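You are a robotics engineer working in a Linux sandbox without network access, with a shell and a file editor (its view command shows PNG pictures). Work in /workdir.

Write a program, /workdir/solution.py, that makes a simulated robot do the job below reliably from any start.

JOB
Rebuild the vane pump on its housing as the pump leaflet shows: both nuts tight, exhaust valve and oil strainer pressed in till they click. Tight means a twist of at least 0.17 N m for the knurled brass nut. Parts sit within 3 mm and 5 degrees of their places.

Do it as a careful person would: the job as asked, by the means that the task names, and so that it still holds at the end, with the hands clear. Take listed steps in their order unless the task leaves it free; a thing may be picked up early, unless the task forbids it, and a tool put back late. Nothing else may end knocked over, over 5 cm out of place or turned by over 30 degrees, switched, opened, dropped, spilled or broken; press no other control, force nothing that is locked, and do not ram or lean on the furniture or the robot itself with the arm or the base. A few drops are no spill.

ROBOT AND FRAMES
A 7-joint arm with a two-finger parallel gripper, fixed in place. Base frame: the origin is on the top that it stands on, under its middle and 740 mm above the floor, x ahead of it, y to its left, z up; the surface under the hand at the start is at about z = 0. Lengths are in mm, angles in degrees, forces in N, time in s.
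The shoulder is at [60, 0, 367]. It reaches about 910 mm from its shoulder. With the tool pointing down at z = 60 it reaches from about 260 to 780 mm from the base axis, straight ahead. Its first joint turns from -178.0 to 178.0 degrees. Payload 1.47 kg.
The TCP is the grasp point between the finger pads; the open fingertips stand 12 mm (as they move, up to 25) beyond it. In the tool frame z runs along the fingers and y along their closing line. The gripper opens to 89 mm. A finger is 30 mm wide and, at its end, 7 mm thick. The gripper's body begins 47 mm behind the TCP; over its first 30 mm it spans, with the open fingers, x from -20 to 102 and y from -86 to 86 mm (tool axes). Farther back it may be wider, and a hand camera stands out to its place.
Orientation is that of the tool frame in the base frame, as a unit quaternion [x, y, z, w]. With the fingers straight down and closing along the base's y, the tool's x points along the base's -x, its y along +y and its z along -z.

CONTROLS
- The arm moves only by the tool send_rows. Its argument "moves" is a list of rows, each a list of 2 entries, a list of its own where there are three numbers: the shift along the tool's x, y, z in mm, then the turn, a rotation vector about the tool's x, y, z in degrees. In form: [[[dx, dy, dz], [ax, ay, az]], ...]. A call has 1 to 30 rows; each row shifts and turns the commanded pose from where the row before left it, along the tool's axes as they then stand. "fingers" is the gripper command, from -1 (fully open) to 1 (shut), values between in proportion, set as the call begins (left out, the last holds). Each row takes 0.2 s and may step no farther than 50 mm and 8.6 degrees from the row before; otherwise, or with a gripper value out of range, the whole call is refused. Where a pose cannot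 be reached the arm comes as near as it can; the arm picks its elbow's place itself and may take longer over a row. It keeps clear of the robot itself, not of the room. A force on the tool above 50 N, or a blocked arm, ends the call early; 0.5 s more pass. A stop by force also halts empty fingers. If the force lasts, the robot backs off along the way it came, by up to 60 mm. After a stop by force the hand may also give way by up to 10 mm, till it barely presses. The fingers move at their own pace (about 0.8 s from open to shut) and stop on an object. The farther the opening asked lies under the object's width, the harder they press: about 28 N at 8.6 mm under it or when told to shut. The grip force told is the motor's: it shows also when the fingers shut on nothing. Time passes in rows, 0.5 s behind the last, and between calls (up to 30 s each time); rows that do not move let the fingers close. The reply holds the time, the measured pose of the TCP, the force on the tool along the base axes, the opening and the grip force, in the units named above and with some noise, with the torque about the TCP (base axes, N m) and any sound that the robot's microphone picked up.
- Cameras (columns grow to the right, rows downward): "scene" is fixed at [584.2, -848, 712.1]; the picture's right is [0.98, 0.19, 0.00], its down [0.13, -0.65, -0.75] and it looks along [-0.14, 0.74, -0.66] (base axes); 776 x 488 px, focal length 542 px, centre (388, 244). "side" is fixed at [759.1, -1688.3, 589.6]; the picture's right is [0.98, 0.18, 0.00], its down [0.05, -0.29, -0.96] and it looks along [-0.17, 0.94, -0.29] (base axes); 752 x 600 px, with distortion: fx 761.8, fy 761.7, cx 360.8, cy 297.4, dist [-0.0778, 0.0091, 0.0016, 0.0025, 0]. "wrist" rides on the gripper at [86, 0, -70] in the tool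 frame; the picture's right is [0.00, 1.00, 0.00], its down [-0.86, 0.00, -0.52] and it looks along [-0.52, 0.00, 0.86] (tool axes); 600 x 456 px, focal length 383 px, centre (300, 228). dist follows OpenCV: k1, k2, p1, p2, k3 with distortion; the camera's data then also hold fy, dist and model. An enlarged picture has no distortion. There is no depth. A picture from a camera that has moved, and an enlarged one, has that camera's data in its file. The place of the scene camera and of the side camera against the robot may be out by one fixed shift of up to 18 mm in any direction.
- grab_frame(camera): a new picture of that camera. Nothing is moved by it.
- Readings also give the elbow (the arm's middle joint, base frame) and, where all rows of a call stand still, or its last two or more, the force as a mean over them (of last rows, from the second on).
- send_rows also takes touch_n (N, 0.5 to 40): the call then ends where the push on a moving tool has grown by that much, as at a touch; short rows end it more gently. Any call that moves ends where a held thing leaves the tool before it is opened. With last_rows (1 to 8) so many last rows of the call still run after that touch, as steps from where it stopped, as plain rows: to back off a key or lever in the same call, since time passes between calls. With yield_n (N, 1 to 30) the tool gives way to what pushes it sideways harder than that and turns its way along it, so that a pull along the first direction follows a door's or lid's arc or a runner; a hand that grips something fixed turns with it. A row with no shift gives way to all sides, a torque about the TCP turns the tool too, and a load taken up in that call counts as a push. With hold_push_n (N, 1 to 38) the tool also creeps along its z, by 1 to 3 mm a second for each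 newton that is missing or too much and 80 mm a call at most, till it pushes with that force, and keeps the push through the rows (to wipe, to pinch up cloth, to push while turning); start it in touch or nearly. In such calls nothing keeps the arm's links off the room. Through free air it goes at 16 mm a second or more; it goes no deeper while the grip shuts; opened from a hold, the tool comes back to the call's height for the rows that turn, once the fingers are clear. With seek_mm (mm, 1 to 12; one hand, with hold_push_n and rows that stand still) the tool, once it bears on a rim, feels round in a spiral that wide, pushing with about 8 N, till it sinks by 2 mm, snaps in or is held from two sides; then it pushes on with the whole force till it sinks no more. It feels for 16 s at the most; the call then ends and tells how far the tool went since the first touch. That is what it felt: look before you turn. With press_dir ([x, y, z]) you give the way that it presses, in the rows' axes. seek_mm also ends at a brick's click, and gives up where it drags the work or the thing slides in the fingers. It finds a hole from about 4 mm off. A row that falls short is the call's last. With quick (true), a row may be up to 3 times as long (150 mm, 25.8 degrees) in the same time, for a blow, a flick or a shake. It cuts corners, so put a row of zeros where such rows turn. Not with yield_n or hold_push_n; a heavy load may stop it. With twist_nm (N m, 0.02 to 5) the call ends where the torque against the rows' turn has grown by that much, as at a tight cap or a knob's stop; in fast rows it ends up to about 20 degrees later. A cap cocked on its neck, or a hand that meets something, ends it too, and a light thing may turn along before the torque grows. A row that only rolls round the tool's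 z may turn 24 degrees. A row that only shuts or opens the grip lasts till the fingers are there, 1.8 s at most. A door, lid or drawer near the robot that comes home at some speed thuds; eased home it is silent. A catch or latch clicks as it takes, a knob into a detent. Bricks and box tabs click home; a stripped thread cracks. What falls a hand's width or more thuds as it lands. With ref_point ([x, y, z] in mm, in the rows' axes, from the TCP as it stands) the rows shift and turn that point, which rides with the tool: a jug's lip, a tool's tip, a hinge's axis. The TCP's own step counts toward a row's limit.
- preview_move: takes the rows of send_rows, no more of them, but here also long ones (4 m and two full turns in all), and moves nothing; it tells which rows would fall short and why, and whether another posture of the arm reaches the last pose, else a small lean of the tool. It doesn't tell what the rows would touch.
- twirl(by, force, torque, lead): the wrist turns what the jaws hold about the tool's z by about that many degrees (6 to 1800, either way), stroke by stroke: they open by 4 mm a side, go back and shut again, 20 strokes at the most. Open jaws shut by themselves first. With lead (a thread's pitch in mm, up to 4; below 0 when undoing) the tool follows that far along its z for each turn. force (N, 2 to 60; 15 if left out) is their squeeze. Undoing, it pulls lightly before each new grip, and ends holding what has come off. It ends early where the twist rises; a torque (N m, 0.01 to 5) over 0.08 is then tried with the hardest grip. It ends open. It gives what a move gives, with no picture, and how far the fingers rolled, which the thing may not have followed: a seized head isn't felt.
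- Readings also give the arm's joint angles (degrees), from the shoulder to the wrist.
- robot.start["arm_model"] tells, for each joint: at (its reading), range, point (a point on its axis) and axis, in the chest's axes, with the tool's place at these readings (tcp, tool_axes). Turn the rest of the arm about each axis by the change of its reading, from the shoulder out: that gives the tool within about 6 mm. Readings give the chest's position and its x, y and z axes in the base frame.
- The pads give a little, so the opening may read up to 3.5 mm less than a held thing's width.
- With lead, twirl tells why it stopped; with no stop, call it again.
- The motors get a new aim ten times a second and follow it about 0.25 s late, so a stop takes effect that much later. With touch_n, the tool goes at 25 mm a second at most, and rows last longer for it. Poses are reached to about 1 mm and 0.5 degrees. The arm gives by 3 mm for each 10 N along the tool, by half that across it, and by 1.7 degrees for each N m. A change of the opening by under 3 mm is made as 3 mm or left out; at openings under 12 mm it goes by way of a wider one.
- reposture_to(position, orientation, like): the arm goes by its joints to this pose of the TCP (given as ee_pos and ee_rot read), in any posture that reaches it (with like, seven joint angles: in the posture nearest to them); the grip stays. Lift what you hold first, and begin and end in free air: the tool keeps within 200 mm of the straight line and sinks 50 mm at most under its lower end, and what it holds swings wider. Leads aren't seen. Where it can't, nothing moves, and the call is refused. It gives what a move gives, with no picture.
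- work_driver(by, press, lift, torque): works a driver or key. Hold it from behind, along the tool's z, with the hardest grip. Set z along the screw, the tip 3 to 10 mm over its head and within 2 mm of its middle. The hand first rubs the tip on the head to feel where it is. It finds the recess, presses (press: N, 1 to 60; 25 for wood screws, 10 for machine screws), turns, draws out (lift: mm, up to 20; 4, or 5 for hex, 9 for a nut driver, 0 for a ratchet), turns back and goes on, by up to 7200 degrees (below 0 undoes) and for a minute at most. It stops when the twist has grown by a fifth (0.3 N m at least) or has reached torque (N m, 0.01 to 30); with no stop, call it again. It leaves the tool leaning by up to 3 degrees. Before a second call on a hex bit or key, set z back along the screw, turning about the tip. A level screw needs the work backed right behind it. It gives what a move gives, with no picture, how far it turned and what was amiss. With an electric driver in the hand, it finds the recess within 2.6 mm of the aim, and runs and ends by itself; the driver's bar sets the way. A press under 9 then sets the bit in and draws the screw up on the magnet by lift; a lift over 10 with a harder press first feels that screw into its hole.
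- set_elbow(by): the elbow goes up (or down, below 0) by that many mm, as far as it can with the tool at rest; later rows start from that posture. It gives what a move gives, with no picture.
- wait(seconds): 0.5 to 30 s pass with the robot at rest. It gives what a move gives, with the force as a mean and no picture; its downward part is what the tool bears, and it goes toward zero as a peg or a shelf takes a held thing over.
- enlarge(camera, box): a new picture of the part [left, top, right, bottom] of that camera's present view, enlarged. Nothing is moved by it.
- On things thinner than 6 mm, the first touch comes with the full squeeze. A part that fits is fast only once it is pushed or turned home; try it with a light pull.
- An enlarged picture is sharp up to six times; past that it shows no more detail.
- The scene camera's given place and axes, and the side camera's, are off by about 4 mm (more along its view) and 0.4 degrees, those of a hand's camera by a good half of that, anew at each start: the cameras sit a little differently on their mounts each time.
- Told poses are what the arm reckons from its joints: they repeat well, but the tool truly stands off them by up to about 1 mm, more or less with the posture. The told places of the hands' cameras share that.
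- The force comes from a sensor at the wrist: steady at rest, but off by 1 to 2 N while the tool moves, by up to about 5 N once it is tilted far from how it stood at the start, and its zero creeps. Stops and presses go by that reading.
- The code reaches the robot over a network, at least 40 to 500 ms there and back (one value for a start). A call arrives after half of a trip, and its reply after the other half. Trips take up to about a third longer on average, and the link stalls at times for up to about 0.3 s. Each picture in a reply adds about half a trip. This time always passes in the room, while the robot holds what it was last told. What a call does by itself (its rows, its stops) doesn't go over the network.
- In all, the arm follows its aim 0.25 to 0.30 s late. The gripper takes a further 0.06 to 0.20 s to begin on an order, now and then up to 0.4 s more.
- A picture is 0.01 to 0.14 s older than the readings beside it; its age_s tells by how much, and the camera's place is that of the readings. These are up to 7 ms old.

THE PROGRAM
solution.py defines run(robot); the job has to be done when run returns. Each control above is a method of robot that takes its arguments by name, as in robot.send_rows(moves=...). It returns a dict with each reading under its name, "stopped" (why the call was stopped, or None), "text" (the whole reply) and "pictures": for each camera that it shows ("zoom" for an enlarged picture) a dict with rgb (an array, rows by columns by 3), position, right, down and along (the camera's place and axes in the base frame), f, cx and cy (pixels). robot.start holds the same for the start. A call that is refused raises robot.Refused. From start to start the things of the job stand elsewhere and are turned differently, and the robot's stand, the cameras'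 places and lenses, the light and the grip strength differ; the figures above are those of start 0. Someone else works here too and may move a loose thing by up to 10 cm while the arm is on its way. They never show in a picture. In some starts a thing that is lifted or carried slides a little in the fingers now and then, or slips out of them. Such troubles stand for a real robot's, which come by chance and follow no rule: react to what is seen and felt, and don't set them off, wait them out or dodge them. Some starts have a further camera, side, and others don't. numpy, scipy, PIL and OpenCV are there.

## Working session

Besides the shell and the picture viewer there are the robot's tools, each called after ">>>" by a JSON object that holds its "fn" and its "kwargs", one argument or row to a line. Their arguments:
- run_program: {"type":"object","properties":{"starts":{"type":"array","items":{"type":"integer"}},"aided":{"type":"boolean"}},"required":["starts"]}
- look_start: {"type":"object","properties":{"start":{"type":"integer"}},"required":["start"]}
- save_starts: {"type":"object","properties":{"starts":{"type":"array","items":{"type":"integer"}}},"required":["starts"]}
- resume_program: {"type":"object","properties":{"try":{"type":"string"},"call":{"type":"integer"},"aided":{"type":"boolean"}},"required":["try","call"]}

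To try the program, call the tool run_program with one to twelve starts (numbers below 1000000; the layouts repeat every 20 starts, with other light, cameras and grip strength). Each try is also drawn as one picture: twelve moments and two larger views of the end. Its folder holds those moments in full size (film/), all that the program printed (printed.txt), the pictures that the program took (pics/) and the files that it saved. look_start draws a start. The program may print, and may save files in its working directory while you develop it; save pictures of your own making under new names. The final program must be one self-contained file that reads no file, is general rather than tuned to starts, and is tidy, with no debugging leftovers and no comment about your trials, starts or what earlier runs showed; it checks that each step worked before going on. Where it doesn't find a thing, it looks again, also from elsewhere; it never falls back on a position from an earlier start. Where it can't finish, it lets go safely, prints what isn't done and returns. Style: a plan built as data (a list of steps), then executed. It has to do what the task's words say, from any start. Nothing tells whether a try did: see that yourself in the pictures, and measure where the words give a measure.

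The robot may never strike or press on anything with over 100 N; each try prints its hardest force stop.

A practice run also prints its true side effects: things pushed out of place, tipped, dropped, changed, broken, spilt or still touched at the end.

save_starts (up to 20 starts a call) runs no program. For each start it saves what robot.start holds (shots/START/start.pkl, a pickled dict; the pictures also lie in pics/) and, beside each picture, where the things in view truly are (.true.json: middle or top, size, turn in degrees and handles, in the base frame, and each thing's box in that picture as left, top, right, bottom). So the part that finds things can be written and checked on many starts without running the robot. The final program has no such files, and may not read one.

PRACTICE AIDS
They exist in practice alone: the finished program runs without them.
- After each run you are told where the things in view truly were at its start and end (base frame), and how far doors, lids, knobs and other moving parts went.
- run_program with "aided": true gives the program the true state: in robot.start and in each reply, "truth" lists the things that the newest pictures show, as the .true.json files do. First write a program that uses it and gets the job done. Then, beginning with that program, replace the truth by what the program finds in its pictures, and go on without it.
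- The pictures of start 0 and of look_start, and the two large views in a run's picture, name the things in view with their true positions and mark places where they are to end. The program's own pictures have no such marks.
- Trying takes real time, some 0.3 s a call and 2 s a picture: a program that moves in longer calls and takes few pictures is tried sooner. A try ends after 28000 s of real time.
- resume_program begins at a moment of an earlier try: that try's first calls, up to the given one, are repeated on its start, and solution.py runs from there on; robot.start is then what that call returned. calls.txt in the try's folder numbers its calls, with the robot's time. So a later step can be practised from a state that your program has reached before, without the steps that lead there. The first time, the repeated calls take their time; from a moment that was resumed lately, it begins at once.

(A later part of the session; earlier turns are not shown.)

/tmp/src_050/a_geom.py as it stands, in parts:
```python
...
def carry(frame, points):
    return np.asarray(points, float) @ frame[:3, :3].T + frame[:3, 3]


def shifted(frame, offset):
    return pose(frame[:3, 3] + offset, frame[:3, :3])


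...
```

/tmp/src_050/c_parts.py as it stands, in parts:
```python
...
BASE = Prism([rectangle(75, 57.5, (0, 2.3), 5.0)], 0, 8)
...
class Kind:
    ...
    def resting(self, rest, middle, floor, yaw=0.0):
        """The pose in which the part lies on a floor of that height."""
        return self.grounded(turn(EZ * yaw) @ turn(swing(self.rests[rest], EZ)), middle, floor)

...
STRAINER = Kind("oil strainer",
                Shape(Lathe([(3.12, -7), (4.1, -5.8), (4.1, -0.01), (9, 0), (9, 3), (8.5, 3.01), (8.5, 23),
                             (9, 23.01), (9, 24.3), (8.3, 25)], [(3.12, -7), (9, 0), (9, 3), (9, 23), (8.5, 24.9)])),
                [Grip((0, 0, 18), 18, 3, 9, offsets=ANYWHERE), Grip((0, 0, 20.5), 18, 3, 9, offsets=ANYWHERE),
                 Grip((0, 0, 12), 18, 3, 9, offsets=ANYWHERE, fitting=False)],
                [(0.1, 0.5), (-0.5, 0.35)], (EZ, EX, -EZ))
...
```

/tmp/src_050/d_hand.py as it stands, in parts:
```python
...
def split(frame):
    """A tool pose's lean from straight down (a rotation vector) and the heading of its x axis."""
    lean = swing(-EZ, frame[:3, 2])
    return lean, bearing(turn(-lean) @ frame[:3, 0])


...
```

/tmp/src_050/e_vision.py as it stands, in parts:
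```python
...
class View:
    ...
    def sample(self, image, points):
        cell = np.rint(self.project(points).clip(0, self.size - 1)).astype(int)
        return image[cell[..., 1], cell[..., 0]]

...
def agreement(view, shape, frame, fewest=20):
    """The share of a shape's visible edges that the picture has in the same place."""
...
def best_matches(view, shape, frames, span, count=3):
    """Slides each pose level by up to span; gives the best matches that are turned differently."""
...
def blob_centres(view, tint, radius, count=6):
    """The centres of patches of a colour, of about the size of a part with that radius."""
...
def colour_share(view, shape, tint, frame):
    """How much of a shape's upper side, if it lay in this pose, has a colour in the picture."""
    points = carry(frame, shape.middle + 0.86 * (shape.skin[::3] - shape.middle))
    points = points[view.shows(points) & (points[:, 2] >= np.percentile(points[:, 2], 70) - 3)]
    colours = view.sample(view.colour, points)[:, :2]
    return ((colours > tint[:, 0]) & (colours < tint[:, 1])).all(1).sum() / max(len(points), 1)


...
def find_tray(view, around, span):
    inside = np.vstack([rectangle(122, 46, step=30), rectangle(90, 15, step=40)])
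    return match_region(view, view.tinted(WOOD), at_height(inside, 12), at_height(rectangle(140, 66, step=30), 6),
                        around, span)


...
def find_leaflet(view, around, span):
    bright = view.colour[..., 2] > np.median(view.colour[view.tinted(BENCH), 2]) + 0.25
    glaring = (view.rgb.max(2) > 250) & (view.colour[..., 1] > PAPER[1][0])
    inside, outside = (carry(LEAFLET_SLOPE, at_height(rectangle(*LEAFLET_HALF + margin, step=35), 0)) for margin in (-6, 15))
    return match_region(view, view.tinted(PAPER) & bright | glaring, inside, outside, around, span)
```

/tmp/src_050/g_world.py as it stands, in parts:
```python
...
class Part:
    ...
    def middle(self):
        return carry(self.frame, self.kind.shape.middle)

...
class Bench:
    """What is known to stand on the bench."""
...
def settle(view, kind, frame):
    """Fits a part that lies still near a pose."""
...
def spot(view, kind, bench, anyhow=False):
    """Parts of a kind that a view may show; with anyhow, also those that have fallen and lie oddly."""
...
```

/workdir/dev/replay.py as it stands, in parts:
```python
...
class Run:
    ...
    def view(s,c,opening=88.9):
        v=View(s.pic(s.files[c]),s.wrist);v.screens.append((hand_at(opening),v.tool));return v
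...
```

View /workdir/v/m.png

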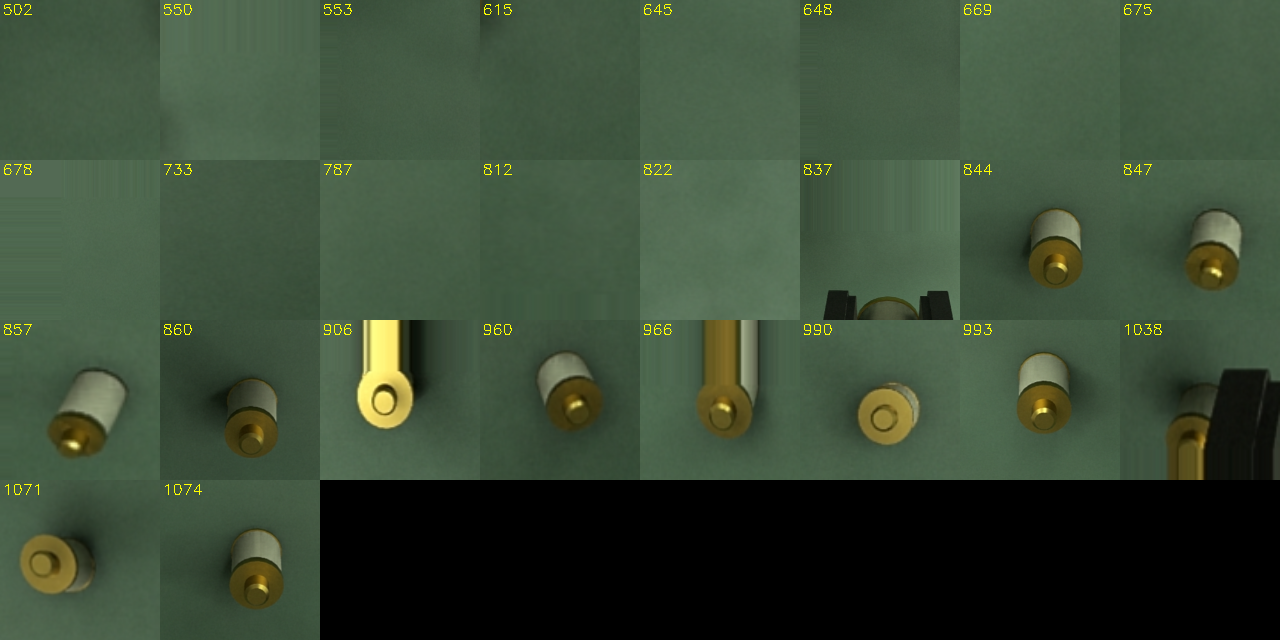

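```bash
cd /workdir && awk 'NR>=481 && NR<=850' runs/051_start202/calls.txt | awk '{k=substr($4,1,1); if(k=="p")next; printf "%s%s", (NR%25==0? " ["$1"@"int($2)"]":""), k}'; echo; cat > /tmp/t202b.py <<'EOF'
exec(open('/workdir/dev/replay.py').read())
def make_bench(R):
    b=Bench(np.array([60,0,367.]));b.pump=R.pump;sv=R.overview
    err=(carry(R.pump,(*BASE.loops[0].mean(0),0))-R.base[:3,3])*(1,1,0)
    b.tray=shifted(find_tray(sv,R.base[:3,3],400)[0],err);b.leaflet=shifted(find_leaflet(sv,R.base[:3,3],420)[0],err);return b
if __name__=='__main__':
  R=Run('051_start202');b=make_bench(R)
  for c in (844,847,857,860,960,990,993,1071,1074):
    v=R.view(c,40)
    bl=blob_centres(v,STRAINER.tint,STRAINER.shape.radius)
    ps=sorted(spot(v,STRAINER,b,True),key=lambda p:-p.quality)
    print(c,'blobs',[p[:2].round() for p in bl],[(p.rest,round(p.tilt),p.middle.round(),round(p.quality,2),round(agreement(v,STRAINER.shape,p.frame),2),round(colour_share(v,STRAINER.shape,STRAINER.tint,p.frame),2)) for p in ps[:2]])
    fr=STRAINER.resting(2,np.array([133,412,0]),0,0);fr=best_matches(v,STRAINER.shape,[fr],12)[0];p=settle(v,STRAINER,fr)
    print('    true',p.middle.round(1),'q %.2f agree %.2f share %.2f'%(p.quality,agreement(v,STRAINER.shape,p.frame),colour_share(v,STRAINER.shape,STRAINER.tint,p.frame)),v.sample(v.colour,carry(p.frame,np.array([[6.5,0,0],[-6.5,0,0],[0,6.5,0]]))).mean(0))
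EOF
python3 /tmp/t202b.py; sed -n 72,126p src/c_parts.py
```

```text
tsesegssesssssssses [505@1277]esesesesreseseses [530@1326]resesesesesessese [555@1362]sresesesresessrese [580@1417]sesressresresesese [605@1469]sesressresesressesesesesesesresegsess [655@1585]sssesssssesesesese [680@1624]sesesesresesessres [705@1669]sesesessesesresesr [730@1712]esesesresresesesresesesessressresesesresreseseseseses [805@1867]sesesesesessesregs [830@1924]esssssesssssesese
844 blobs [array([138., 410.])] [(2, 0, array([132., 408.,  16.]), np.float64(0.37), 0.88, np.float64(0.01)), (0, 9, array([135., 410.,  16.]), np.float64(0.32), 0.45, np.float64(0.35))]
    true [132. 408.  16.] q 0.37 agree 0.88 share 0.01 [ 0.36 -0.78  4.35]
847 blobs [array([-52., 384.]), array([  2., 233.]), array([137., 408.]), array([336., 284.])] [(0, 0, array([136., 409.,  16.]), np.float64(0.54), 0.75, np.float64(0.22)), (1, 18, array([128., 407.,  11.]), np.float64(0.54), 0.64, np.float64(0.39))]
    true [131.  407.8  16. ] q 0.41 agree 0.77 share 0.09 [ 0.36 -0.78  4.32]
857 blobs [array([135., 408.]), array([107., 257.]), array([162., 104.]), array([442., 204.]), array([302., 204.])] [(0, 0, array([139., 407.,  16.]), 0.72, 0.72, np.float64(0.4)), (1, 0, array([122., 411.,   9.]), 0.69, 0.69, np.float64(0.43))]
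    true [130.8 409.1  16. ] q 0.51 agree 0.72 share 0.21 [ 0.36 -0.79  4.36]
860 blobs [array([137., 412.])] [(2, 0, array([132., 408.,  16.]), np.float64(0.37), 0.93, np.float64(0.0)), (0, 4, array([134., 410.,  16.]), np.float64(0.27), 0.73, np.float64(0.07))]
    true [132.1 407.8  16. ] q 0.37 agree 0.93 share 0.00 [ 0.39 -0.75  4.22]
960 blobs [array([ 12., 626.]), array([137., 406.])] [(0, 0, array([ 28., 612.,  16.]), 0.51, 0.51, np.float64(0.97)), (0, 5, array([134., 407.,  16.]), np.float64(0.49), 0.69, np.float64(0.31))]
    true [132.1 408.2  16. ] q 0.39 agree 0.79 share 0.06 [ 0.35 -0.75  4.11]
990 blobs [array([150., 240.]), array([ 52., 297.]), array([201., 472.]), array([133., 408.])] [(2, 0, array([132., 408.,  16.]), np.float64(0.82), 0.94, np.float64(0.31)), (0, 0, array([133., 408.,  16.]), np.float64(0.68), 0.79, np.float64(0.31))]
    true [132.2 408.1  16. ] q 0.82 agree 0.94 share 0.31 [ 0.37 -0.54  4.9 ]
993 blobs [array([135., 403.])] [(2, 0, array([132., 408.,  16.]), np.float64(0.34), 0.84, np.float64(0.0)), (0, 0, array([134., 404.,  16.]), np.float64(0.24), 0.46, np.float64(0.09))]
    true [132.2 407.9  16. ] q 0.34 agree 0.84 share 0.00 [ 0.34 -0.75  4.29]
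1071 blobs [array([133., 408.])] [(0, 0, array([132., 409.,  16.]), np.float64(0.6), 0.72, np.float64(0.29)), (2, 0, array([132., 408.,  16.]), np.float64(0.49), 0.82, np.float64(0.13))]
    true [132.2 407.6  16. ] q 0.49 agree 0.82 share 0.13 [ 0.38 -0.56  4.77]
1074 blobs [array([138., 410.])] [(2, 0, array([132., 408.,  16.]), np.float64(0.37), 0.89, np.float64(0.01)), (0, 10, array([135., 410.,  16.]), np.float64(0.29), 0.45, np.float64(0.31))]
    true [132.  407.8  16. ] q 0.37 agree 0.89 share 0.01 [ 0.37 -0.8   4.3 ]

class Kind:
    """A sort of part.

    rests are the directions of its frame that can point up when it lies still: first the
    assembled one; from each other one it is turned over to the one before. twins are the turns
    about its middle that leave it the same. tint bounds its colour against the bench, as
    log ratios of red and of blue to green. circles are the radii by which it is spotted.
    crown is what tells it from its empty seat once it is fitted, where that is not its shape.
    rare is a rest that it seldom takes.
    """

    def __init__(self, name, shape, grips, tint, rests=(EZ,), twins=(), circles=(), centre=(0, 0), perch=0.0,
                 crown=None, rare=None):
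        self.name, self.shape, self.grips, self.tint, self.rare = name, shape, grips, np.array(tint), rare
        self.rests, self.circles, self.perch = [unit(np.array(r, float)) for r in rests], circles, perch
        self.round, self.flat = isinstance(shape.solids[0], Lathe), isinstance(shape.solids[0], Prism)
        self.crown, self.stemmed = crown or shape, bool(shape.skin[:, 2].min() < 0)
        self.face = np.array([*centre, shape.solids[0].skin()[:, 2].max()])
        about = pose((0, 0, shape.middle[2]))
        self.twins = [np.eye(4)] + [about @ pose(rotation=turn(180 * axis)) @ inverse(about) for axis in twins]

    def yaws(self, rest):
        """Turns about the vertical that cover all the ways it can look in a rest."""
        if self.round and abs(self.rests[rest][2]) > 0.99:
            return [0]
        return range(0, 180 if len(self.twins) == 4 else 360, 4 if self.flat else 12)

    def resting(self, rest, middle, floor, yaw=0.0):
        """The pose in which the part lies on a floor of that height."""
        return self.grounded(turn(EZ * yaw) @ turn(swing(self.rests[rest], EZ)), middle, floor)

    def grounded(self, rotation, middle, floor):
        position = np.array([*middle[:2], 0.0]) - rotation @ self.shape.middle
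        position[2] = floor - (self.shape.skin @ rotation[2]).min()
        return pose(position, rotation)

    def rest_of(self, frame):
        """The rest nearest to this pose, and the angle by which the pose is off it."""
        ups = [(frame @ twin)[2, :3] for twin in self.twins]
        if self.round:
            ups = [np.array([np.hypot(*up[:2]), 0, up[2]]) for up in ups]
        errors = [min(angle_between(rest, up) for up in ups) for rest in self.rests]
        return int(np.argmin(errors)), min(errors)

    def as_seen(self, frame):
        """Of a pose's twins, the one by which the part is known when it lies so."""
        up = self.rests[self.rest_of(frame)[0]]
        return max((frame @ twin for twin in self.twins), key=lambda other: other[2, :3] @ up)


def leaning(angle):
    return turn(EY * angle) @ EZ
```

```bash
cd /workdir && sed -n 1,345p src/i_work.py
```

```text
# ---------------------------------------------------------------- handling the parts

class Handler:
    """Picks parts up, carries them and sets them down.

    spot is where the part in work was last known to be; misses are the tool poses at which picks
    have failed, and taken_at that of the last pick; away leads back to free air while the hand is down at a part.
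    """

    def __init__(self, finder):
        self.finder, self.eyes, self.arm, self.bench = finder, finder.eyes, finder.arm, finder.bench
        self.kind = self.grasp = self.spot = self.away = self.taken_at = None
        self.misses = []

    @property
    def frame(self):
        """The pose of the held part."""
        return self.arm.tool @ self.grasp.hold

    def rise(self, height, speed=80.0):
        self.arm.move(shifted(self.arm.aim, EZ * height), speed)

    def misses_at(self, tool):
        return sum(np.linalg.norm((tool - miss)[:3, 3]) < 15 and abs(tool[:3, 1] @ miss[:3, 1]) > 0.94 for miss in self.misses)

    def approach(self, part, grasps):
        """Brings the open hand over a part for the first of these grasps that the arm can get to."""
        obstacles, barred = self.bench.obstacles(), []
        for grasp in grasps:
            tool = grasp.tool_for(part.frame)
            if len(barred) > 12:
                break
            if self.misses_at(tool) > 1 or any(np.linalg.norm(change_between(tool, other)) < 10 for other in barred):
                continue
            if abs(self.arm.opening - grasp.opening) > 3:
                self.arm.open_to(grasp.opening)
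            try:
                self.arm.travel(shifted(tool, grasp.away), obstacles, onward=[tool])
            except NoWay:
                barred.append(tool)
                continue
            note('grasp', part.kind.name, grasp.grip.width, carry(grasp.hold, grasp.grip.point), 'pick', np.linalg.norm(split(tool)[0]), split(tool)[1], 'place', np.linalg.norm(split(grasp.tool_for(grasp.goal))[0]), split(grasp.tool_for(grasp.goal))[1])
            return grasp
        raise NoWay(f"the hand cannot get at the {part.kind.name}")

    def confirm(self, part):
        """Takes a last look at a part from just above it and gives it as it lies now."""
        kind = part.kind
        view = self.eyes.screened(self.eyes.snap(part.middle, kind.shape.radius + 15))
        self.bench.forget(part)
        if part.sure and view.shows(part.skin).mean() < 0.6:
            return part
        seen = best_of(settle(view, kind, frame) for frame in [part.frame] + best_matches(view, kind.shape, [part.frame], 6))
        note('hover', seen.middle, seen.middle - part.middle, seen.quality)
        if seen.quality < 0.9:
            rivals = [other for other in self.finder.spot_all(view, lookalikes(kind))
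                      if not part.sure or abs(other.middle[2] - part.middle[2]) < 1]
            rival = best_of([seen] + rivals)
            if rival.quality > max(BELIEVABLE, seen.quality + 0.05) and not seen.lies_like(rival):
                note('rival', rival.kind.name, rival.middle, rival.kind.rest_of(rival.frame), rival.quality)
                self.bench.add(rival)
                raise Trouble(f"the {kind.name} lies otherwise than it seemed")
        if seen.quality < BELIEVABLE - 0.1 * part.sure:
            raise Trouble(f"the {kind.name} is not where it was seen")
        if not part.lies_like(seen, 7):
            self.bench.add(seen)
            raise Trouble(f"the {kind.name} has moved")
        return seen

    def reach_down(self, part, grasps):
        """Lowers the fingers beside a part; gives the part as it lies and the grasp that was chosen."""
        arm = self.arm
        self.spot = part.middle
        grasp = self.approach(part, grasps)
        part = self.confirm(part)
        tool = grasp.tool_for(part.frame)
        tips = carry(tool, hand_at(grasp.opening).corners)[:, 2].min()
        overlap = part.skin[:, 2].max() - tips
        self.away = np.array(grasp.away)
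        arm.move(shifted(tool, self.away / self.away[2] * (overlap + 5)), 60)
        if not arm.follow(arm.straight(arm.corrected(tool), 12) + [arm.corrected(tool)] * 2, touch_n=4):
            if arm.tool[2, 3] - tool[2, 3] > (1.2 if grasp.opening else 3.0):
                self.misses.append(tool)
                raise Trouble(f"the fingers met something beside the {part.kind.name}")
        if overlap < 4.5:
            arm.alight()
        return part, grasp

    def pick(self, part, grasps):
        arm = self.arm
        untried_first = sorted(grasps, key=lambda grasp: self.misses_at(grasp.tool_for(part.frame)))
        part, grasp = self.reach_down(part, untried_first)
        point = carry(inverse(arm.tool) @ part.frame, grasp.grip.point) * (1, 0, 1)
        hold = shifted(grasp.hold, point - carry(grasp.hold, grasp.grip.point))
        self.kind, self.grasp = part.kind, Grasp(grasp.grip, hold, grasp.goal)
        arm.open_to(grasp.grip.width - 10)
        note('gripped', arm.opening, arm.reading['grasp_force'], arm.force, 'err', (arm.tool - grasp.tool_for(part.frame))[:3, 3])
        if not self.holding():
            self.misses.append(arm.tool)
            arm.open_to(grasp.opening)
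            raise Trouble(f"the fingers did not close on the {part.kind.name} as they should")
        if part.kind.flat and part.floor > self.bench.floor_at(part.middle) + 4:
            self.bench.posts.append(part.middle + 0.8 * (part.skin - part.middle) - EZ * np.ptp(part.skin[:, 2]))
        self.away, self.taken_at = None, arm.tool
        self.lift()

    def lift(self):
        """Lifts the part that was just gripped: straight up, or also outward where the robot's mounting plate overhangs it."""
        arm, obstacles, load = self.arm, self.bench.obstacles(), (self.kind.shape, self.grasp.hold)
        free = shifted(arm.aim, EZ * 12)
        ends = [shifted(arm.aim, at_height(polar(out, arm.kinematics.azimuth(free)), HOVER)) for out in (0, 20, 40)]
        way = max((arm.straight(end, 80, free) for end in ends),
                  key=lambda frames: min(5, *(arm.room(frame, obstacles, load) // 1 for frame in frames)))
        arm.glide(arm.straight(free, 25) + way)
        self.check_grip()

    def back_out(self):
        away, self.away = self.away, None
        if away is not None:
            self.arm.move(shifted(self.arm.aim, away), 60)

    def shove(self, part, shoves):
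        """Slides a part along the floor and looks where it has got to."""
        arm = self.arm
        seen, grasp = self.reach_down(part, shoves)
        stroke, start = (grasp.goal - part.frame)[:3, 3], arm.tool
        arm.follow([shifted(arm.aim, -EZ * grasp.grip.depth)] * 2)
        arm.feel(shifted(arm.aim, stroke), 16, 9)
        note('shoved', stroke, (arm.tool - start)[:3, 3], arm.force)
        self.spot = seen.middle + (arm.tool - start)[:3, 3]
        arm.follow([shifted(arm.aim, 3 * EZ - unit(stroke))] * 2)
        self.back_out()
        self.finder.fallen.add(part.kind)
        self.finder.look_again(part.kind, self.spot)

    def holding(self):
        return self.grasp is not None and -1.6 < self.grasp.grip.width - self.arm.opening < self.grasp.grip.give

    def check_grip(self):
        self.spot = self.frame[:3, 3]
        if not self.holding():
            raise Trouble(f"the {self.kind.name} has left the fingers")

    def carry_over(self, rise):
        tool = self.grasp.tool_for(self.grasp.goal)
        try:
            self.arm.travel(shifted(tool, EZ * rise), self.bench.obstacles(), (self.kind.shape, self.grasp.hold), [tool])
        finally:
            self.check_grip()

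    def fit_hold(self, view, slack, reaches, sink=0.0, tilt=0.0):
        """The held part's pose in the tool frame and its quality, starting from its having sunk and tilted so far.

        slack is for shifts across the pads, along the closing line and up, and turns about the tool's axes.
        """
        shape, point, axes = self.kind.shape, self.grasp.grip.point, view.tool[:3, :3]
        ways = np.column_stack([np.cross(axes[:, 1], EZ), axes[:, 1], EZ])
        frame = nudged(view.tool @ self.grasp.hold @ pose(point), np.append(-EZ * sink, axes[:, 1] * tilt)) @ pose(-point)
        for reach in reaches:
            lever = frame[:3, :3] @ -point
            basis = np.block([[ways, np.radians(np.cross(axes.T, lever)).T], [np.zeros((3, 3)), axes]])
            frame = fit([view], shape, frame, basis * slack, reach)
        return agreement(view, shape, frame), inverse(view.tool) @ frame

    def measure_hold(self, view=None):
        """Fits the held part in a picture, allowing for its having slid or tilted where enough of it shows beside the pads.

        Tells whether all is well, as against a large part that has swung right round in the grip.
        """
        kind, grasp = self.kind, self.grasp
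        view = view or self.eyes.snap(carry(self.frame, kind.shape.middle), kind.shape.radius + 15)
        quality, hold = self.fit_hold(view, (0.5, 0.15, 0.3, 0.05, 0.1, 0.5), [1])
        note('held', carry(hold, grasp.grip.point) - carry(grasp.hold, grasp.grip.point), turn_vector(hold @ inverse(grasp.hold)), quality)
        slid = [((0.5, 0.15, 2, 0.05, 5, 1), [2], sink) for sink in (0, 3, 6, 9, -3) if kind.flat or kind.round]
        rolled = [((2, 0.15, 2, 0.1, 5, 3), [3, 1.5], *start) for start in product((0, 4), range(-14, 15, 7))
                  if kind.flat or kind.stemmed]
        for tries, enough, least in ((slid, 0.85, 0.6), (rolled, 0.6, 0.7)):
            if tries and quality < enough:
                other = max((self.fit_hold(view, *arguments) for arguments in tries), key=lambda match: match[0])
                note('  slid?', carry(other[1], grasp.grip.point) - carry(grasp.hold, grasp.grip.point), turn_vector(other[1] @ inverse(grasp.hold)), other[0])
                if other[0] > max(quality + 0.12, least):
                    quality, hold = other
        if quality > 0.45 and grasp.grip.width - self.arm.opening < 3.6:
            grasp.hold = hold
        view.screens.append((kind.shape, view.tool @ grasp.hold))
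        return quality > 0.25 or not kind.flat

    def lower(self, start, way, touch):
        """Goes down from a tool pose by that far, or till it meets something; the lighter the touch, the slower at first and at last."""
        frames, gone = [], 0.0
        while gone < way:
            gone += 3.0 if 15 < gone < way - 9 else min(1.0, touch / 2)
            frames.append(shifted(start, -EZ * min(gone, way)))
        self.arm.follow(frames + frames[-1:], touch_n=touch)

    def descend(self, tool, height, touch):
        """Goes down to a tool pose, feeling its way from a little above that height over it."""
        above = shifted(tool, EZ * (height + 9))
        self.arm.move(above, 60)
        self.lower(self.arm.corrected(above), height + 9, touch)
        note('  lower', (self.arm.tool - tool)[:3, 3], self.arm.force, bool(self.arm.reading['stopped']))

    def release(self):
        self.arm.ease()
        if self.grasp:
            self.spot = self.frame[:3, 3]
            self.arm.open_to(self.grasp.opening)
            self.grasp = None

    def free_spots(self, part):
        """Places on the bare bench, in easy reach and with room for the hand, nearest first."""
        bench = self.bench
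        bare = ndimage.binary_closing(bench.bare_cells(self.eyes.overview()))
        cells = np.rint((bench.obstacles(but=part).points[:, :2] - bench.cells[0, 0, :2]) / bench.CELL).astype(int)
        bare[tuple(cells.clip(0, len(bare) - 1).T[::-1])] = False
        room = ndimage.distance_transform_edt(bare) * bench.CELL - part.kind.shape.radius
        reach = bench.distances(self.arm.kinematics.shoulder)
        cost = bench.distances(part.middle) / 4 + abs(reach - 470).clip(60) - 4 * room.clip(0, 60)
        cost[room < 15] = np.inf
        while np.isfinite(cost.min()):
            place = bench.cells.reshape(-1, 3)[cost.argmin()]
            cost[bench.distances(place) < 110] = np.inf
            yield place

    def restage(self, planner):
        """Brings a part to where it is easier to take, turned further upright if that can be done."""
        part = planner.part
        grasps = planner.staging_grasps(list(islice(self.free_spots(part), 6)))
        note('restage', part.rest, [part.kind.rest_of(g.goal)[0] for g in grasps[:1]])
        try:
            self.pick(part, grasps)
        except NoWay:
            try:
                return self.shove(part, planner.shoves())
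            finally:
                self.bench.forget(part)
        return self.set_down()

    def set_down(self):
        kind = self.kind
        self.carry_over(HOVER)
        height, touch = (5, 1.5) if self.measure_hold() else (HOVER - 10, 9)
        self.descend(shifted(self.grasp.tool_for(self.grasp.goal), -EZ * 2.2), height, touch)
        self.release()
        self.rise(HOVER)
        self.finder.look_again(kind, self.spot)

    def put_away(self):
        """Sets the held part down on the bench, the way up that it was to be let go; failing that, puts it back."""
        kind, goal = self.kind, self.grasp.goal
        for place, yaw in product(islice(self.free_spots(Part(kind, self.frame)), 3), (0, 60, -60, 120, -120)):
            self.grasp.goal = kind.grounded(turn(EZ * yaw) @ goal[:3, :3], place, 0.0)
            try:
                return self.set_down()
            except NoWay:
                if not self.grasp:
                    return None
        if np.linalg.norm((self.arm.tool - self.taken_at)[:2, 3]) > 50:
            raise NoWay(f"there is no place to set the {kind.name} down")
        self.misses += [self.taken_at] * 2
        self.descend(shifted(self.taken_at, -EZ * 2), 5, 1.5)
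        return self.withdraw()

    def get_clear(self):
        """Draws the hand up out of the work and sets down what it still holds."""
        arm = self.arm
        arm.ease()
        if not self.holding():
            self.release()
        self.back_out()
        lowest = carry(arm.tool, hand_at(arm.opening).corners)[:, 2].min()
        if self.grasp:
            lowest = min(lowest, carry(self.frame, self.kind.shape.skin)[:, 2].min())
        clear = STUD_TOP + 25 if np.linalg.norm((arm.tool - self.bench.pump)[:2, 3]) < 90 else HOVER + 10
        if lowest < clear - 3:
            self.rise(clear - lowest, 30 if self.grasp else 60)
        if self.grasp:
            self.put_away()

    def withdraw(self):
        self.release()
        self.get_clear()

    def stand_back(self):
        """Lets go of anything still held, on whatever is under it, and lifts the hand well clear."""
        if self.holding():
            self.lower(self.arm.aim, self.arm.aim[2, 3], 2)
        self.withdraw()
        self.rise(max(0.0, 200 - self.arm.aim[2, 3]))


# ---------------------------------------------------------------- fitting the parts

FIRMEST = 44.0


@dataclass
class Step:
    """A part and its seat in the pump's frame.

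    mouth is how far above its seat the part first meets the pump; proud, how far above its
    seat it stops by itself; drop, how far above that it is let go, for the fingers' sake;
    leeway, how much higher still will do, where it sticks on the way down.
    finish is what is done to it from there. straddle is the opening at which the fingertips
    can press on it. host is the fitted part that takes it, where that is not the housing.
    Where it sticks, it is worked in with the force push, and turned by twist at each step.
    A tippy part is one that would tip in the grip if it were dragged over the pump.
    """
    kind: Kind
    seat: tuple
    mouth: float
    proud: float = 0.0
    drop: float = 0.0
    leeway: float = 1.3
    straddle: float = 0.0
    finish: Callable = None
    host: Kind = None
    push: float = 7.0
    twist: float = 0.0
    tippy: bool = False

    @property
    def carried(self):
        """How far above its seat the part is carried."""
        return self.proud + self.drop

    @property
    def lowest(self):
        """How far above its seat the way down ends; a part that is not dropped is taken a little farther, to feel it land."""
        return self.carried - (0.0 if self.drop else 1.2)

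    @property
    def touch(self):
        """The force that ends the way down."""
        return min(3.5, self.push / 2)


class Fitter:
    """Carries out the steps. pump is the pump's pose as last seen from close by."""
    TRIES = 12

    def __init__(self, robot, kinds):
        self.robot, self.arm = robot, Arm(robot)
        self.bench = Bench(self.arm.kinematics.shoulder)
        self.eyes = Eyes(robot, self.arm, self.bench)
```

```bash
cd /workdir && cat > dev/cpic.py <<'EOF'
import glob,cv2,numpy as np,sys
d='/workdir/runs/%s/'%sys.argv[1]
t=[int(l.split()[0]) for l in open(d+'calls.txt') if 'enlarge' in l]
fs=sorted(glob.glob(d+'pics/*_zoom.png'),key=lambda f:int(f.split('/')[-1].split('_')[0]))
rs=eval(sys.argv[2]);ims=[]
for n,f in zip(t,fs):
    if any(a<=n<=b for a,b in rs):
        im=cv2.resize(cv2.imread(f),(256,195),interpolation=cv2.INTER_AREA);cv2.putText(im,str(n),(2,16),0,0.5,(0,255,255),1);ims.append(im)
print(len(ims))
while len(ims)%5: ims.append(ims[0]*0)
cv2.imwrite('/workdir/v/m.png',np.vstack([np.hstack(ims[i:i+5]) for i in range(0,len(ims),5)]))
EOF
python3 dev/cpic.py 051_start202 "[(484,509),(642,672),(818,847)]"; sed -n 345,440p src/i_work.py; grep -n "def \|^class " src/h_grasp.py
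```

```text
19
        self.eyes = Eyes(robot, self.arm, self.bench)
        self.finder = Finder(self.eyes, kinds)
        self.hand = Handler(self.finder)
        self.pump = None

    def seat_of(self, step):
        """A step's seat in the pump's frame, following its host's play; a round part's x axis points outward."""
        for part in self.bench.fitted:
            if part.kind is step.host:
                host = inverse(self.bench.pump) @ part.frame
                return pose(host[:3, 3] * (1, 1, 0), yaw=wrap(bearing(host[:3, 0]), 180)) @ pose(step.seat)
        return pose(step.seat, yaw=bearing(step.seat) * step.kind.round)

    def measure_pump(self, view):
        assembly = self.bench.assembly()
        frame = fit([view], assembly, self.bench.pump, (0.7, 0.7, 0.3, 0, 0, 0.2), 1.8)
        note('pump', (frame - self.bench.pump)[:3, 3], turn_vector(frame @ inverse(self.bench.pump))[2], agreement(view, assembly, frame))
        self.pump = frame if agreement(view, assembly, frame) > 0.45 else self.bench.pump

    def planner_for(self, part, step):
        seat = self.bench.pump @ self.seat_of(step)
        around = self.bench.floor_at(carry(self.bench.pump, at_height([(0, 20), (0, 40)], 0.0))).min()
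        return Planner(self.arm.kinematics, self.bench, part, shifted(seat, EZ * step.carried), max(seat[2, 3], around), self.rise_for(step))

    @staticmethod
    def rise_for(step):
        """How far above its goal a part is clear of the studs."""
        return max(HOVER, STUD_TOP + 22 - step.seat[2] - step.carried - step.kind.shape.skin[:, 2].min())

    def fetch(self, step):
        """Takes the step's part in a grasp that can fit it, setting it down in between if need be."""
        for _ in range(5):
            part = self.finder.find(step.kind, self.hand.spot)
            planner = self.planner_for(part, step)
            try:
                return self.hand.pick(part, planner.fitting_grasps())
            except NoWay:
                self.hand.restage(planner)
        raise Trouble(f"the {step.kind.name} cannot be taken the right way")

    def height(self, step):
        """How far the held part is above its seat."""
        middle = step.kind.shape.middle
        return carry(self.hand.frame, middle)[2] - carry(self.pump @ self.seat_of(step), middle)[2]

    @property
    def goal(self):
        """Where the held part is to be let go, going by the last look at the pump."""
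        return self.pump @ inverse(self.bench.pump) @ self.hand.grasp.goal

    def insert(self, step):
        """Offers the held part to the pump; where it is stopped short, feels and looks for the way in."""
        arm, hand = self.arm, self.hand
        self.offer(step)
        worm, look = partial(self.work_in, step), partial(self.realign, step)
        if step.tippy:
            searches = [partial(self.hop, step, *aside) for aside in ((0, 0), (2, 0), (-2, 0), (0, 1.6), (0, -1.6))]
        else:
            searches = [partial(arm.seek, width, force=4) for width in (2.5, 4)]
        for remedy in (worm, look, worm, *(act for search in searches for act in (search, look, worm)), worm, look):
            if not self.is_down(step):
                remedy()
                note('  remedy', getattr(remedy, 'func', remedy).__name__, self.height(step), arm.force)
            if not self.is_down(step):
                hand.lower(arm.aim, self.height(step) - step.lowest, step.touch)
        note('  down', self.height(step) - step.carried, (hand.frame - self.goal)[:3, 3], arm.force)
        if not self.is_down(step):
            raise Trouble(f"the {step.kind.name} does not go in")

    def offer(self, step):
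        """Brings the held part over the pump, measures both in one picture, and lowers the one onto the other."""
        hand = self.hand
        hand.carry_over(self.rise_for(step))
        view = self.eyes.snap(carry(hand.frame, step.kind.shape.middle) - EZ * 25, 62)
        if not hand.measure_hold(view):
            raise Trouble(f"the {step.kind.name} has swung round in the fingers")
        self.measure_pump(view)
        tool = shifted(hand.grasp.tool_for(self.goal), EZ * (step.lowest - step.carried))
        hand.descend(tool, step.mouth - step.lowest, step.touch)

    def draw_back(self, step):
        self.arm.ease()
        self.hand.rise(step.mouth + 4 - self.height(step), 20)

    def hop(self, step, across, along):
        """Lifts a stuck part and aims it anew, that far across and along the closing line."""
        self.draw_back(step)
        tool = self.hand.grasp.tool_for(self.goal)
        aside = across * np.cross(tool[:3, 1], EZ) + along * tool[:3, 1]
        self.arm.move(shifted(tool, aside + EZ * (step.mouth + 3 - step.carried)), 20)

    def realign(self, step):
        """Looks at a stuck part; a large one that stands well off its way in is drawn up and offered again."""
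        hand, skin = self.hand, step.kind.shape.skin
        hand.measure_hold()
        astray = np.linalg.norm((carry(hand.frame, skin) - carry(self.goal, skin))[skin[:, 2] < 1, :2], axis=1).max()
9:class Grasp:
17:    def opening(self):
20:    def tool_for(self, frame):
24:class Planner:
31:    def __init__(self, kinematics, bench, part, seat, level, rise):
37:    def strain(self, tool, slope=0.1):
45:    def directions(self, grip):
58:    def options(self, grips, goals, floor):
78:    def room(self, grasp, frame, away):
95:    def grasps(self, grips, goals, floor=0.0, rise=HOVER):
109:    def fitting_grasps(self):
114:    def rough_grips(self):
123:    def layings(self, rest, place, drop=0.0):
127:    def turnings(self, places):
133:    def shiftings(self, places):
141:    def leads_on(self, frame, places):
152:    def alternatives(self, choices):
159:    def staging_grasps(self, places):
171:    def crowding(self, stroke):
183:    def stances(self):
196:    def from_behind(self, stance, way):
206:    def from_above(self, stance, way):
215:    def shoves(self):
```

View /workdir/v/m.png

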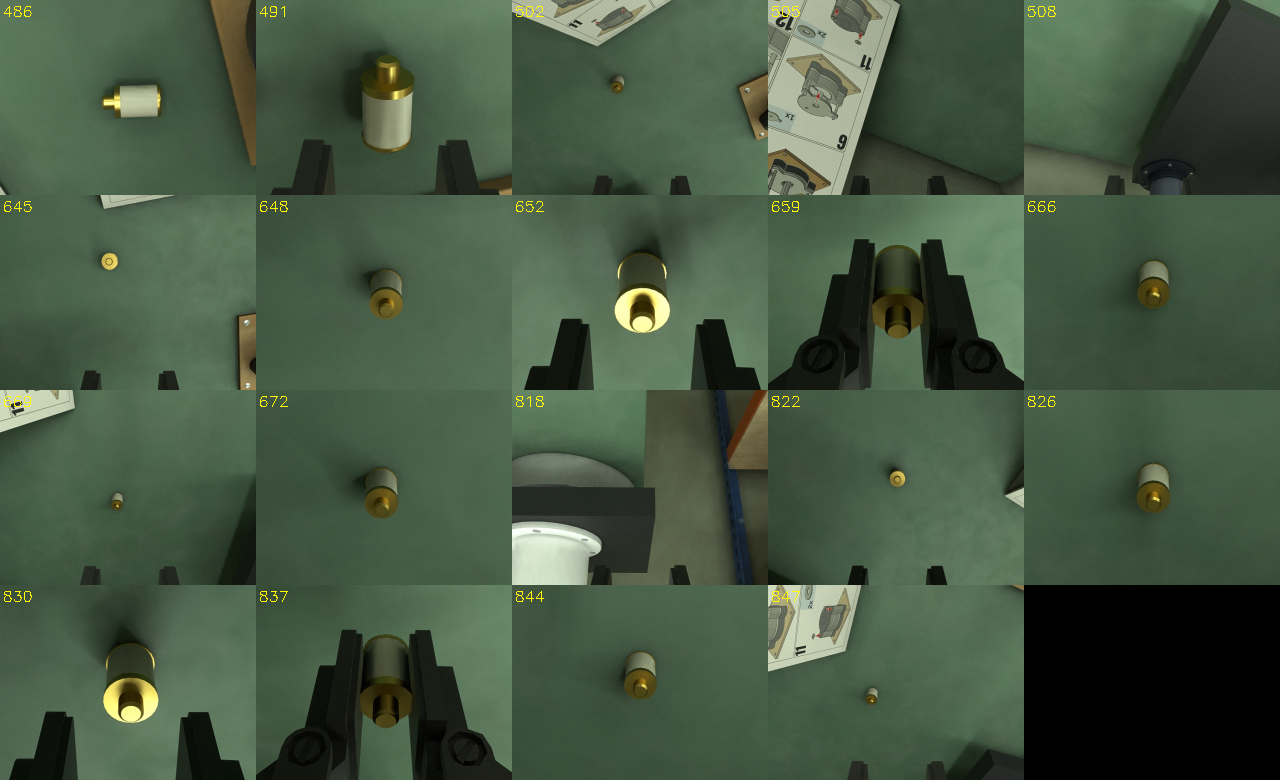

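```bash
cd /workdir; sed -n 1,170p src/h_grasp.py; sed -n 48,71p src/c_parts.py; cat dev/t_mc.py
```

```text
# ---------------------------------------------------------------- choosing a grasp

HOVER = 45.0
TIP_CLEARANCE = 1.0
PUSH, DRAG = Grip((0, 0, 0), 0, 0, 0), Grip((0, 0, 0), 0, 0, 1.3)


@dataclass
class Grasp:
    """hold is the part's pose in the tool frame; goal is its pose when it is let go; away leads from the part to free air."""
    grip: Grip
    hold: np.ndarray
    goal: np.ndarray
    away: tuple = (0.0, 0.0, HOVER)

    @property
    def opening(self):
        return self.grip.width and min(FULL_OPENING, max(12.5, self.grip.width + 2 * self.grip.gap))

    def tool_for(self, frame):
        return frame @ inverse(self.hold)


class Planner:
    """Finds the ways in which a part can be taken from where it lies.

    In the pump it is to be let go at seat, after a way down of length rise, with the fingertips above level.
    """
    TILTS = range(-64, 65, 8)

    def __init__(self, kinematics, bench, part, seat, level, rise):
        self.kinematics, self.part, self.seat, self.level, self.rise = kinematics, part, seat, level, rise
        self.bench, self.obstacles, self.screen = bench, bench.obstacles(but=part), bench.screen()
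        self.floor = min(part.floor, bench.floor_at(part.middle))
        self.rooms = {}

    def strain(self, tool, slope=0.1):
        """How awkward a tool pose is for the arm; the fingers' closing line may slope by that much at most."""
        if tool[2, 2] > -0.39 or abs(tool[2, 1]) > slope or not self.kinematics.within_reach(tool):
            return np.inf
        lean, heading = split(tool)
        roll = abs(wrap(self.kinematics.azimuth(tool) - heading))
        return np.linalg.norm(lean) + 0.03 * roll + 0.5 * max(0.0, roll - 140)

    def directions(self, grip):
        """The turns of the tool, in the part's frame, that give a grip, with their strain at the pick."""
        frame, slope = self.part.frame, min(0.5, 0.1 + np.radians(self.part.tilt))
        for (rank, way), sign in product(enumerate(grip.ways or level_ways(range(0, 180, 15))), (1, -1)):
            closing = frame[:3, :3] @ way * sign
            for tilt in self.TILTS if abs(closing[2]) < slope else ():
                along = turn(closing * tilt) @ unit(closing * closing[2] - EZ)
                rotation = np.column_stack([np.cross(closing, along), closing, along])
                tool = pose(carry(frame, grip.point) - along * (tip_length(grip.width) - grip.least), rotation)
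                strain = self.strain(tool, slope)
                if np.isfinite(strain):
                    yield frame[:3, :3].T @ rotation, strain + 0.3 * rank * bool(grip.ways)

    def options(self, grips, goals, floor):
        """All grasps in which the fingertips stay above the floors at both ends, with their costs."""
        for grip in grips:
            offsets, span = np.array(grip.offsets, float), grip.width / 2 + grip.gap + 7
            for rotation, strain in self.directions(grip):
                fingers = pose(grip.point, rotation)
                hold = pose(EZ * tip_length(grip.width)) @ inverse(fingers)
                for goal in goals:
                    cost, depths = strain + 1.5 * self.strain(goal @ fingers), grip.depth
                    if not np.isfinite(cost):
                        continue
                    for frame, level in ((self.part.frame, self.floor), (goal, floor)):
                        across, aslant, along, height = frame[2] @ fingers
                        corners = height - offsets * across - FINGER_HALF_WIDTH * abs(across) - span * abs(aslant)
                        depths = np.minimum(depths, (corners - level - TIP_CLEARANCE) / -along)
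                    for offset, deepest in zip(offsets, depths):
                        for depth in np.arange(deepest, grip.least - 0.01, -8):
                            yield (cost + max(offset / 2, -2 * offset) + 40 * (1 - depth / grip.depth),
                                   Grasp(grip, shifted(hold, (offset, 0, -depth)), goal))

    def room(self, grasp, frame, away):
        """The room that the hand has at a pose of the part and on the way away from it; below 0 if the arm can't."""
        tool, away = grasp.tool_for(frame), np.array(away)
        key = (*tool[:3, 3].round(), *tool[:3, :2].round(2).flat, *away, grasp.opening)
        if key not in self.rooms:
            room = carry(tool, hand_at(grasp.opening).body)[:, 2].min() - 3
            for gone in np.arange(0, np.linalg.norm(away) - 5, 15):
                for width in {grasp.opening, grasp.grip.width} if room > 0 else ():
                    room = min(room, self.obstacles.hand_room(hand_at(width), shifted(tool, unit(away) * gone)))
            for end in (tool, shifted(tool, away)):
                if room > 0:
                    joints = self.kinematics.natural(end)
                    if not self.kinematics.allows(joints, 5) or self.obstacles.link_room(self.kinematics.link_points(joints)) < 0:
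                        room = -1.0
            self.rooms[key] = room
        return self.rooms[key]

    def grasps(self, grips, goals, floor=0.0, rise=HOVER):
        """Workable grasps, best first. rise is the length of the way down to the goals."""
        found, skin = [], self.part.kind.shape.skin[::3]
        for cost, grasp in sorted(self.options(grips, goals, floor), key=lambda option: option[0]):
            if len(found) >= 12 and (cost > min(total for total, _ in found) or len(found) >= 60):
                break
            pick = self.room(grasp, self.part.frame, grasp.away)
            place = self.room(grasp, grasp.goal, EZ * rise) if pick > 0.7 else -1.0
            if place > 0.7 and hand_at(grasp.grip.width).distance(carry(grasp.hold, skin)).min() > -0.3:
                eye = (grasp.tool_for(self.part.frame) @ CAMERA)[:3, 3] + EZ * HOVER
                hidden = self.screen.hides(carry(self.part.frame, skin), eye).mean()
                found.append((cost + 60 / pick + 20 / place + 40 * hidden, grasp))
        return [grasp for _, grasp in sorted(found, key=lambda option: option[0])]

    def fitting_grasps(self):
        kind = self.part.kind
        twins = [pose(yaw=yaw) for yaw in range(0, 360, 15)] if kind.round else kind.twins
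        return self.grasps([grip for grip in kind.grips if grip.fitting], [self.seat @ twin for twin in twins], self.level, self.rise)

    def rough_grips(self):
        """Grips of a lying round part by its two outermost points in any level direction."""
        frame, skin = self.part.frame, self.part.kind.shape.skin
        for way in level_ways(range(0, 180, 6)) @ frame[:3, :3]:
            extent = skin @ way
            ends = [skin[abs(extent - end) < 0.3].mean(0) for end in (extent.min(), extent.max())]
            if angle_between(way, ends[1] - ends[0]) < 25:
                yield Grip(np.mean(ends, 0), np.ptp(extent), 3, 7, [way], 3.5, (0, 4, -4, 7, -7, 9, -9))

    def layings(self, rest, place, drop=0.0):
        kind = self.part.kind
        return [kind.resting(rest, place, drop, yaw) @ twin for yaw in range(0, 360, 20) for twin in kind.twins]

    def turnings(self, places):
        """Grips and goals that set the part down turned further upright."""
        kind = self.part.kind
        for rest, drop, place in product(range(kind.stemmed, self.part.rest), (0.0, 4.5), places):
            yield kind.grips, self.layings(rest, place, drop)

    def shiftings(self, places):
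        """Grips and goals that set the part down as it lies."""
        kind, rotation = self.part.kind, self.part.frame[:3, :3]
        for grips, place in product((kind.grips, list(self.rough_grips()) if kind.round else []), places):
            if self.part.tilt > 3 and not kind.round:
                yield grips, self.layings(self.part.rest, place)
            yield grips, [kind.grounded(turn(EZ * yaw) @ rotation, place, 0.0) for yaw in range(0, 360, 20)]

    def leads_on(self, frame, places):
        """Whether the part, set down about so on the bench, could be fitted or turned further upright."""
        later, kind = copy(self), self.part.kind
        frame = kind.as_seen(frame)
        for yaw in (-12, 12) if kind.round else (0,):
            lying = kind.grounded(turn(EZ * yaw) @ frame[:3, :3], carry(frame, kind.shape.middle), 0.0)
            later.part, later.floor = Part(kind, lying), 0.0
            if not (later.fitting_grasps() or any(later.grasps(*choice) for choice in later.turnings(places))):
                return False
        return True

    def alternatives(self, choices):
        """For each choice of grips and goals, lists of grasps that leave the part turned in different ways."""
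        for grips, goals in choices:
            while grasps := self.grasps(grips, goals):
                yield grasps
                goals = [goal for goal in goals if np.linalg.norm(change_between(grasps[0].goal, goal)[3:]) > 50]

    def staging_grasps(self, places):
        """Grasps that bring the part to one of these places on the bench, from where it is easier to take."""
        for choices in (self.turnings(places), self.shiftings(places)):
            makeshift = []
            for grasps in islice(self.alternatives(choices), 14):
                if self.leads_on(grasps[0].goal, places[:3]):
                    return grasps
                makeshift = makeshift or grasps
            if makeshift:
                return makeshift
        return []

SHAFT = Shape(Prism([two_flats(7.05, 5.05)], 34, 85, CORNERS[::2, :2] * (5.05, 4.92)),
              Lathe([(5, 85), (3, SHAFT_TOP)], flanks=False))
CASTING = Shape(Prism([grown(eared_outline(), 3.2)], 8, 30))
SCREWS = Shape(*(Lathe([(4.2, 8), (3.2, 9.5), (1, 10.3)], centre=corner * (65, 47.5) + (0, 2.3)) for corner in CORNERS[::2, :2]))
TRAY = Shape(Prism([rectangle(130, 55, step=4.0)], 0, TRAY_TOP))
HOLDERS = [Shape(Prism([arc((x, -30), radius)], TRAY_TOP, 20)) for x, radius in ((-93.5, 10), (-23.5, 5.5), (36.5, 5.5))]
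HOLDERS += [Shape(Prism([rectangle(7, 12, (x, 27.5))], TRAY_TOP, 18)) for x in (-108, -68, -28, 12)]
LEAFLET_HALF, LEAFLET_FOOT, LEAFLET_SLOPE = np.array([210.0, 148.5]), 194.0, pose((0, 77, 134), turn(60 * EX))
LEAFLET = Shape(Placed(Prism([rectangle(*LEAFLET_HALF, step=6.0)], -3, 0), LEAFLET_SLOPE))


class Grip:
    """A way to hold a part.

    point has to lie between the pads, from least to depth behind the fingertips. ways are the
    closing directions, or None for any across the part's axis. gap is the room left at each
    side on the way in. Grips that are not for fitting serve only to bring a part into reach.
    give is how far the opening may read under the width while the part is held.
    """

    def __init__(self, point, width, least, depth, ways=None, gap=5.0, offsets=(0,), fitting=True, give=3.6):
        self.point, self.width, self.least, self.depth = np.array(point, float), width, least, depth
        self.ways, self.gap, self.offsets, self.fitting, self.give = ways, gap, offsets, fitting, give

"""Monte Carlo of dropped/moved positions: t_mc.py seed0 seed1"""
exec(open('/workdir/dev/t_case.py').read().split("if __name__=='__main__':\n  for i in eval(args")[0])
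RUNS=[d.split('/')[-1] for d in sorted(_g.glob('/workdir/runs/01[56]_*')) if len(pickle.load(open(d+'/states.pkl','rb')))>=17]
def sample(seed):
    rng=np.random.default_rng(seed);run=rng.choice(RUNS);n=int(rng.integers(17));f,plan=real(run,n);b=f.bench;step=plan[n];K=step.kind;part=f.finder.known(K)
    if part is None: return None
    O=b.obstacles(but=part);mode=rng.choice(['near','path','pump','moved'],p=[.35,.25,.2,.2])
    for _ in range(300):
        c=part.middle;s={'near':0,'path':rng.uniform(),'pump':1,'moved':0}[mode];xy=(c+(b.pump[:3,3]-c)*s)[:2]+(rng.normal(0,45 if mode=='pump' else 25,2) if mode!='moved' else polar(rng.uniform(30,100),rng.uniform(0,360)))
        rest=part.rest if mode=='moved' or K.flat else (1 if 'vane' in K.name and rng.uniform()<.8 else int(rng.integers(K.stemmed,len(K.rests))))
        p=Part(K,K.resting(rest,xy,float(b.floor_at(np.array([*xy,0]))),rng.uniform(0,360)));fl=b.floor_at(p.skin)
        if fl.max()>p.floor+.1 or b.fence.room(p.middle)<20 or p.floor>20 and K.flat: continue
        if cdist(p.skin[::3],O.points[O.points[:,2]>p.floor+.5]).min()<1.5 or K.shape.inside(carry(inverse(p.frame),O.points)).any() or np.linalg.norm(xy)<115+K.shape.radius: continue
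        x,y,_=carry(inverse(b.leaflet),p.middle)
        if abs(x)<215 and y>0: continue
        part.frame=p.frame;return run,mode,f,step,part
if __name__=='__main__':
  for seed in eval(args[0]):
    s=sample(seed)
    if not s: continue
    run,mode,f,step,part=s;t=time.time();w=carry(inverse(f.bench.pump),part.middle).round();m=part.middle.round();r=part.rest;fl=round(part.floor)
    print(seed,run[-2:],mode,step.kind.name,'rest',r,'floor',fl,'pump',w[:2],'base',m[:2],'>'.join(simulate(f,step,part)),f'{time.time()-t:.0f}s',flush=True)
```

```bash
cd /workdir && cat dev/t_case.py; ls runs/016_start42/ runs/015_start36 2>&1 | tr '\n' ' '
```

```text
"""replay real failure states: t_case.py '[0,1,2,3]'"""
import sys
args=sys.argv[1:];sys.argv=['x']
exec(open('/workdir/dev/t_plan.py').read().split("if __name__")[0])
class RunRob(Rob):
    def __init__(s,d): s.start=pickle.load(open(d+'/start.pkl','rb'))
def real(run,nfit=None):
    d='/workdir/runs/'+run;plan=make_plan();f=Fitter(RunRob(d),[s.kind for s in plan]);b=f.bench
    S=pickle.load(open(d+'/states.pkl','rb'));st=[s for s in S.values() if nfit is None or len(s['fitted'])<=nfit][-1]
    b.pump,b.tray,b.leaflet,b.posts=st['pump'],st['tray'],st['leaflet'],list(st['posts'])
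    b.loose=[Part(KINDS[x[0]],x[1]) for x in st['loose']];b.fitted=[Part(KINDS[x[0]],x[1]) for x in st['fitted']]
    f.eyes.scene.error=st['serror'];f.finder.outline_bench(f.eyes.overview());return f,plan
CASES=[('016_start46','short rotor',0,(80,190),0,136),('016_start47','exhaust valve',2,(468,-697),0,-110),('016_start57','green vane',0,(284,-453),8,60),('016_start58','green vane',1,(376,-153),8,62),('016_start57','green vane',1,(237,-498),0,None)]
def case(i):
    run,name,rest,xy,floor,yaw=CASES[i];K=KINDS[name];f,plan=real(run);b=f.bench
    near=[p for p in b.loose if np.linalg.norm(p.middle[:2]-xy)<15];b.loose=[p for p in b.loose if p not in near and (p.kind is not K or 'vane' in name)]
    part=Part(K,K.resting(rest,xy,floor,yaw)) if yaw is not None else near[0];b.loose.append(part);return f,plan[len(b.fitted)],part
if __name__=='__main__':
  for i in eval(args[0]):
    f,step,part=case(i);t=time.time()
    print(CASES[i][0],step.kind.name,part.middle,part.rest,carry(inverse(f.bench.pump),part.middle),round(bearing((inverse(f.bench.pump)@part.frame)[:3,0])),simulate(f,step,part),f'{time.time()-t:.0f}s',flush=True)
runs/015_start36: calls.txt film.png log.txt printed.txt rcalls.txt solution.py start.pkl states.pkl views.pkl  runs/016_start42/: calls.txt film.png log.txt printed.txt rcalls.txt solution.py start.pkl states.pkl views.pkl 
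```

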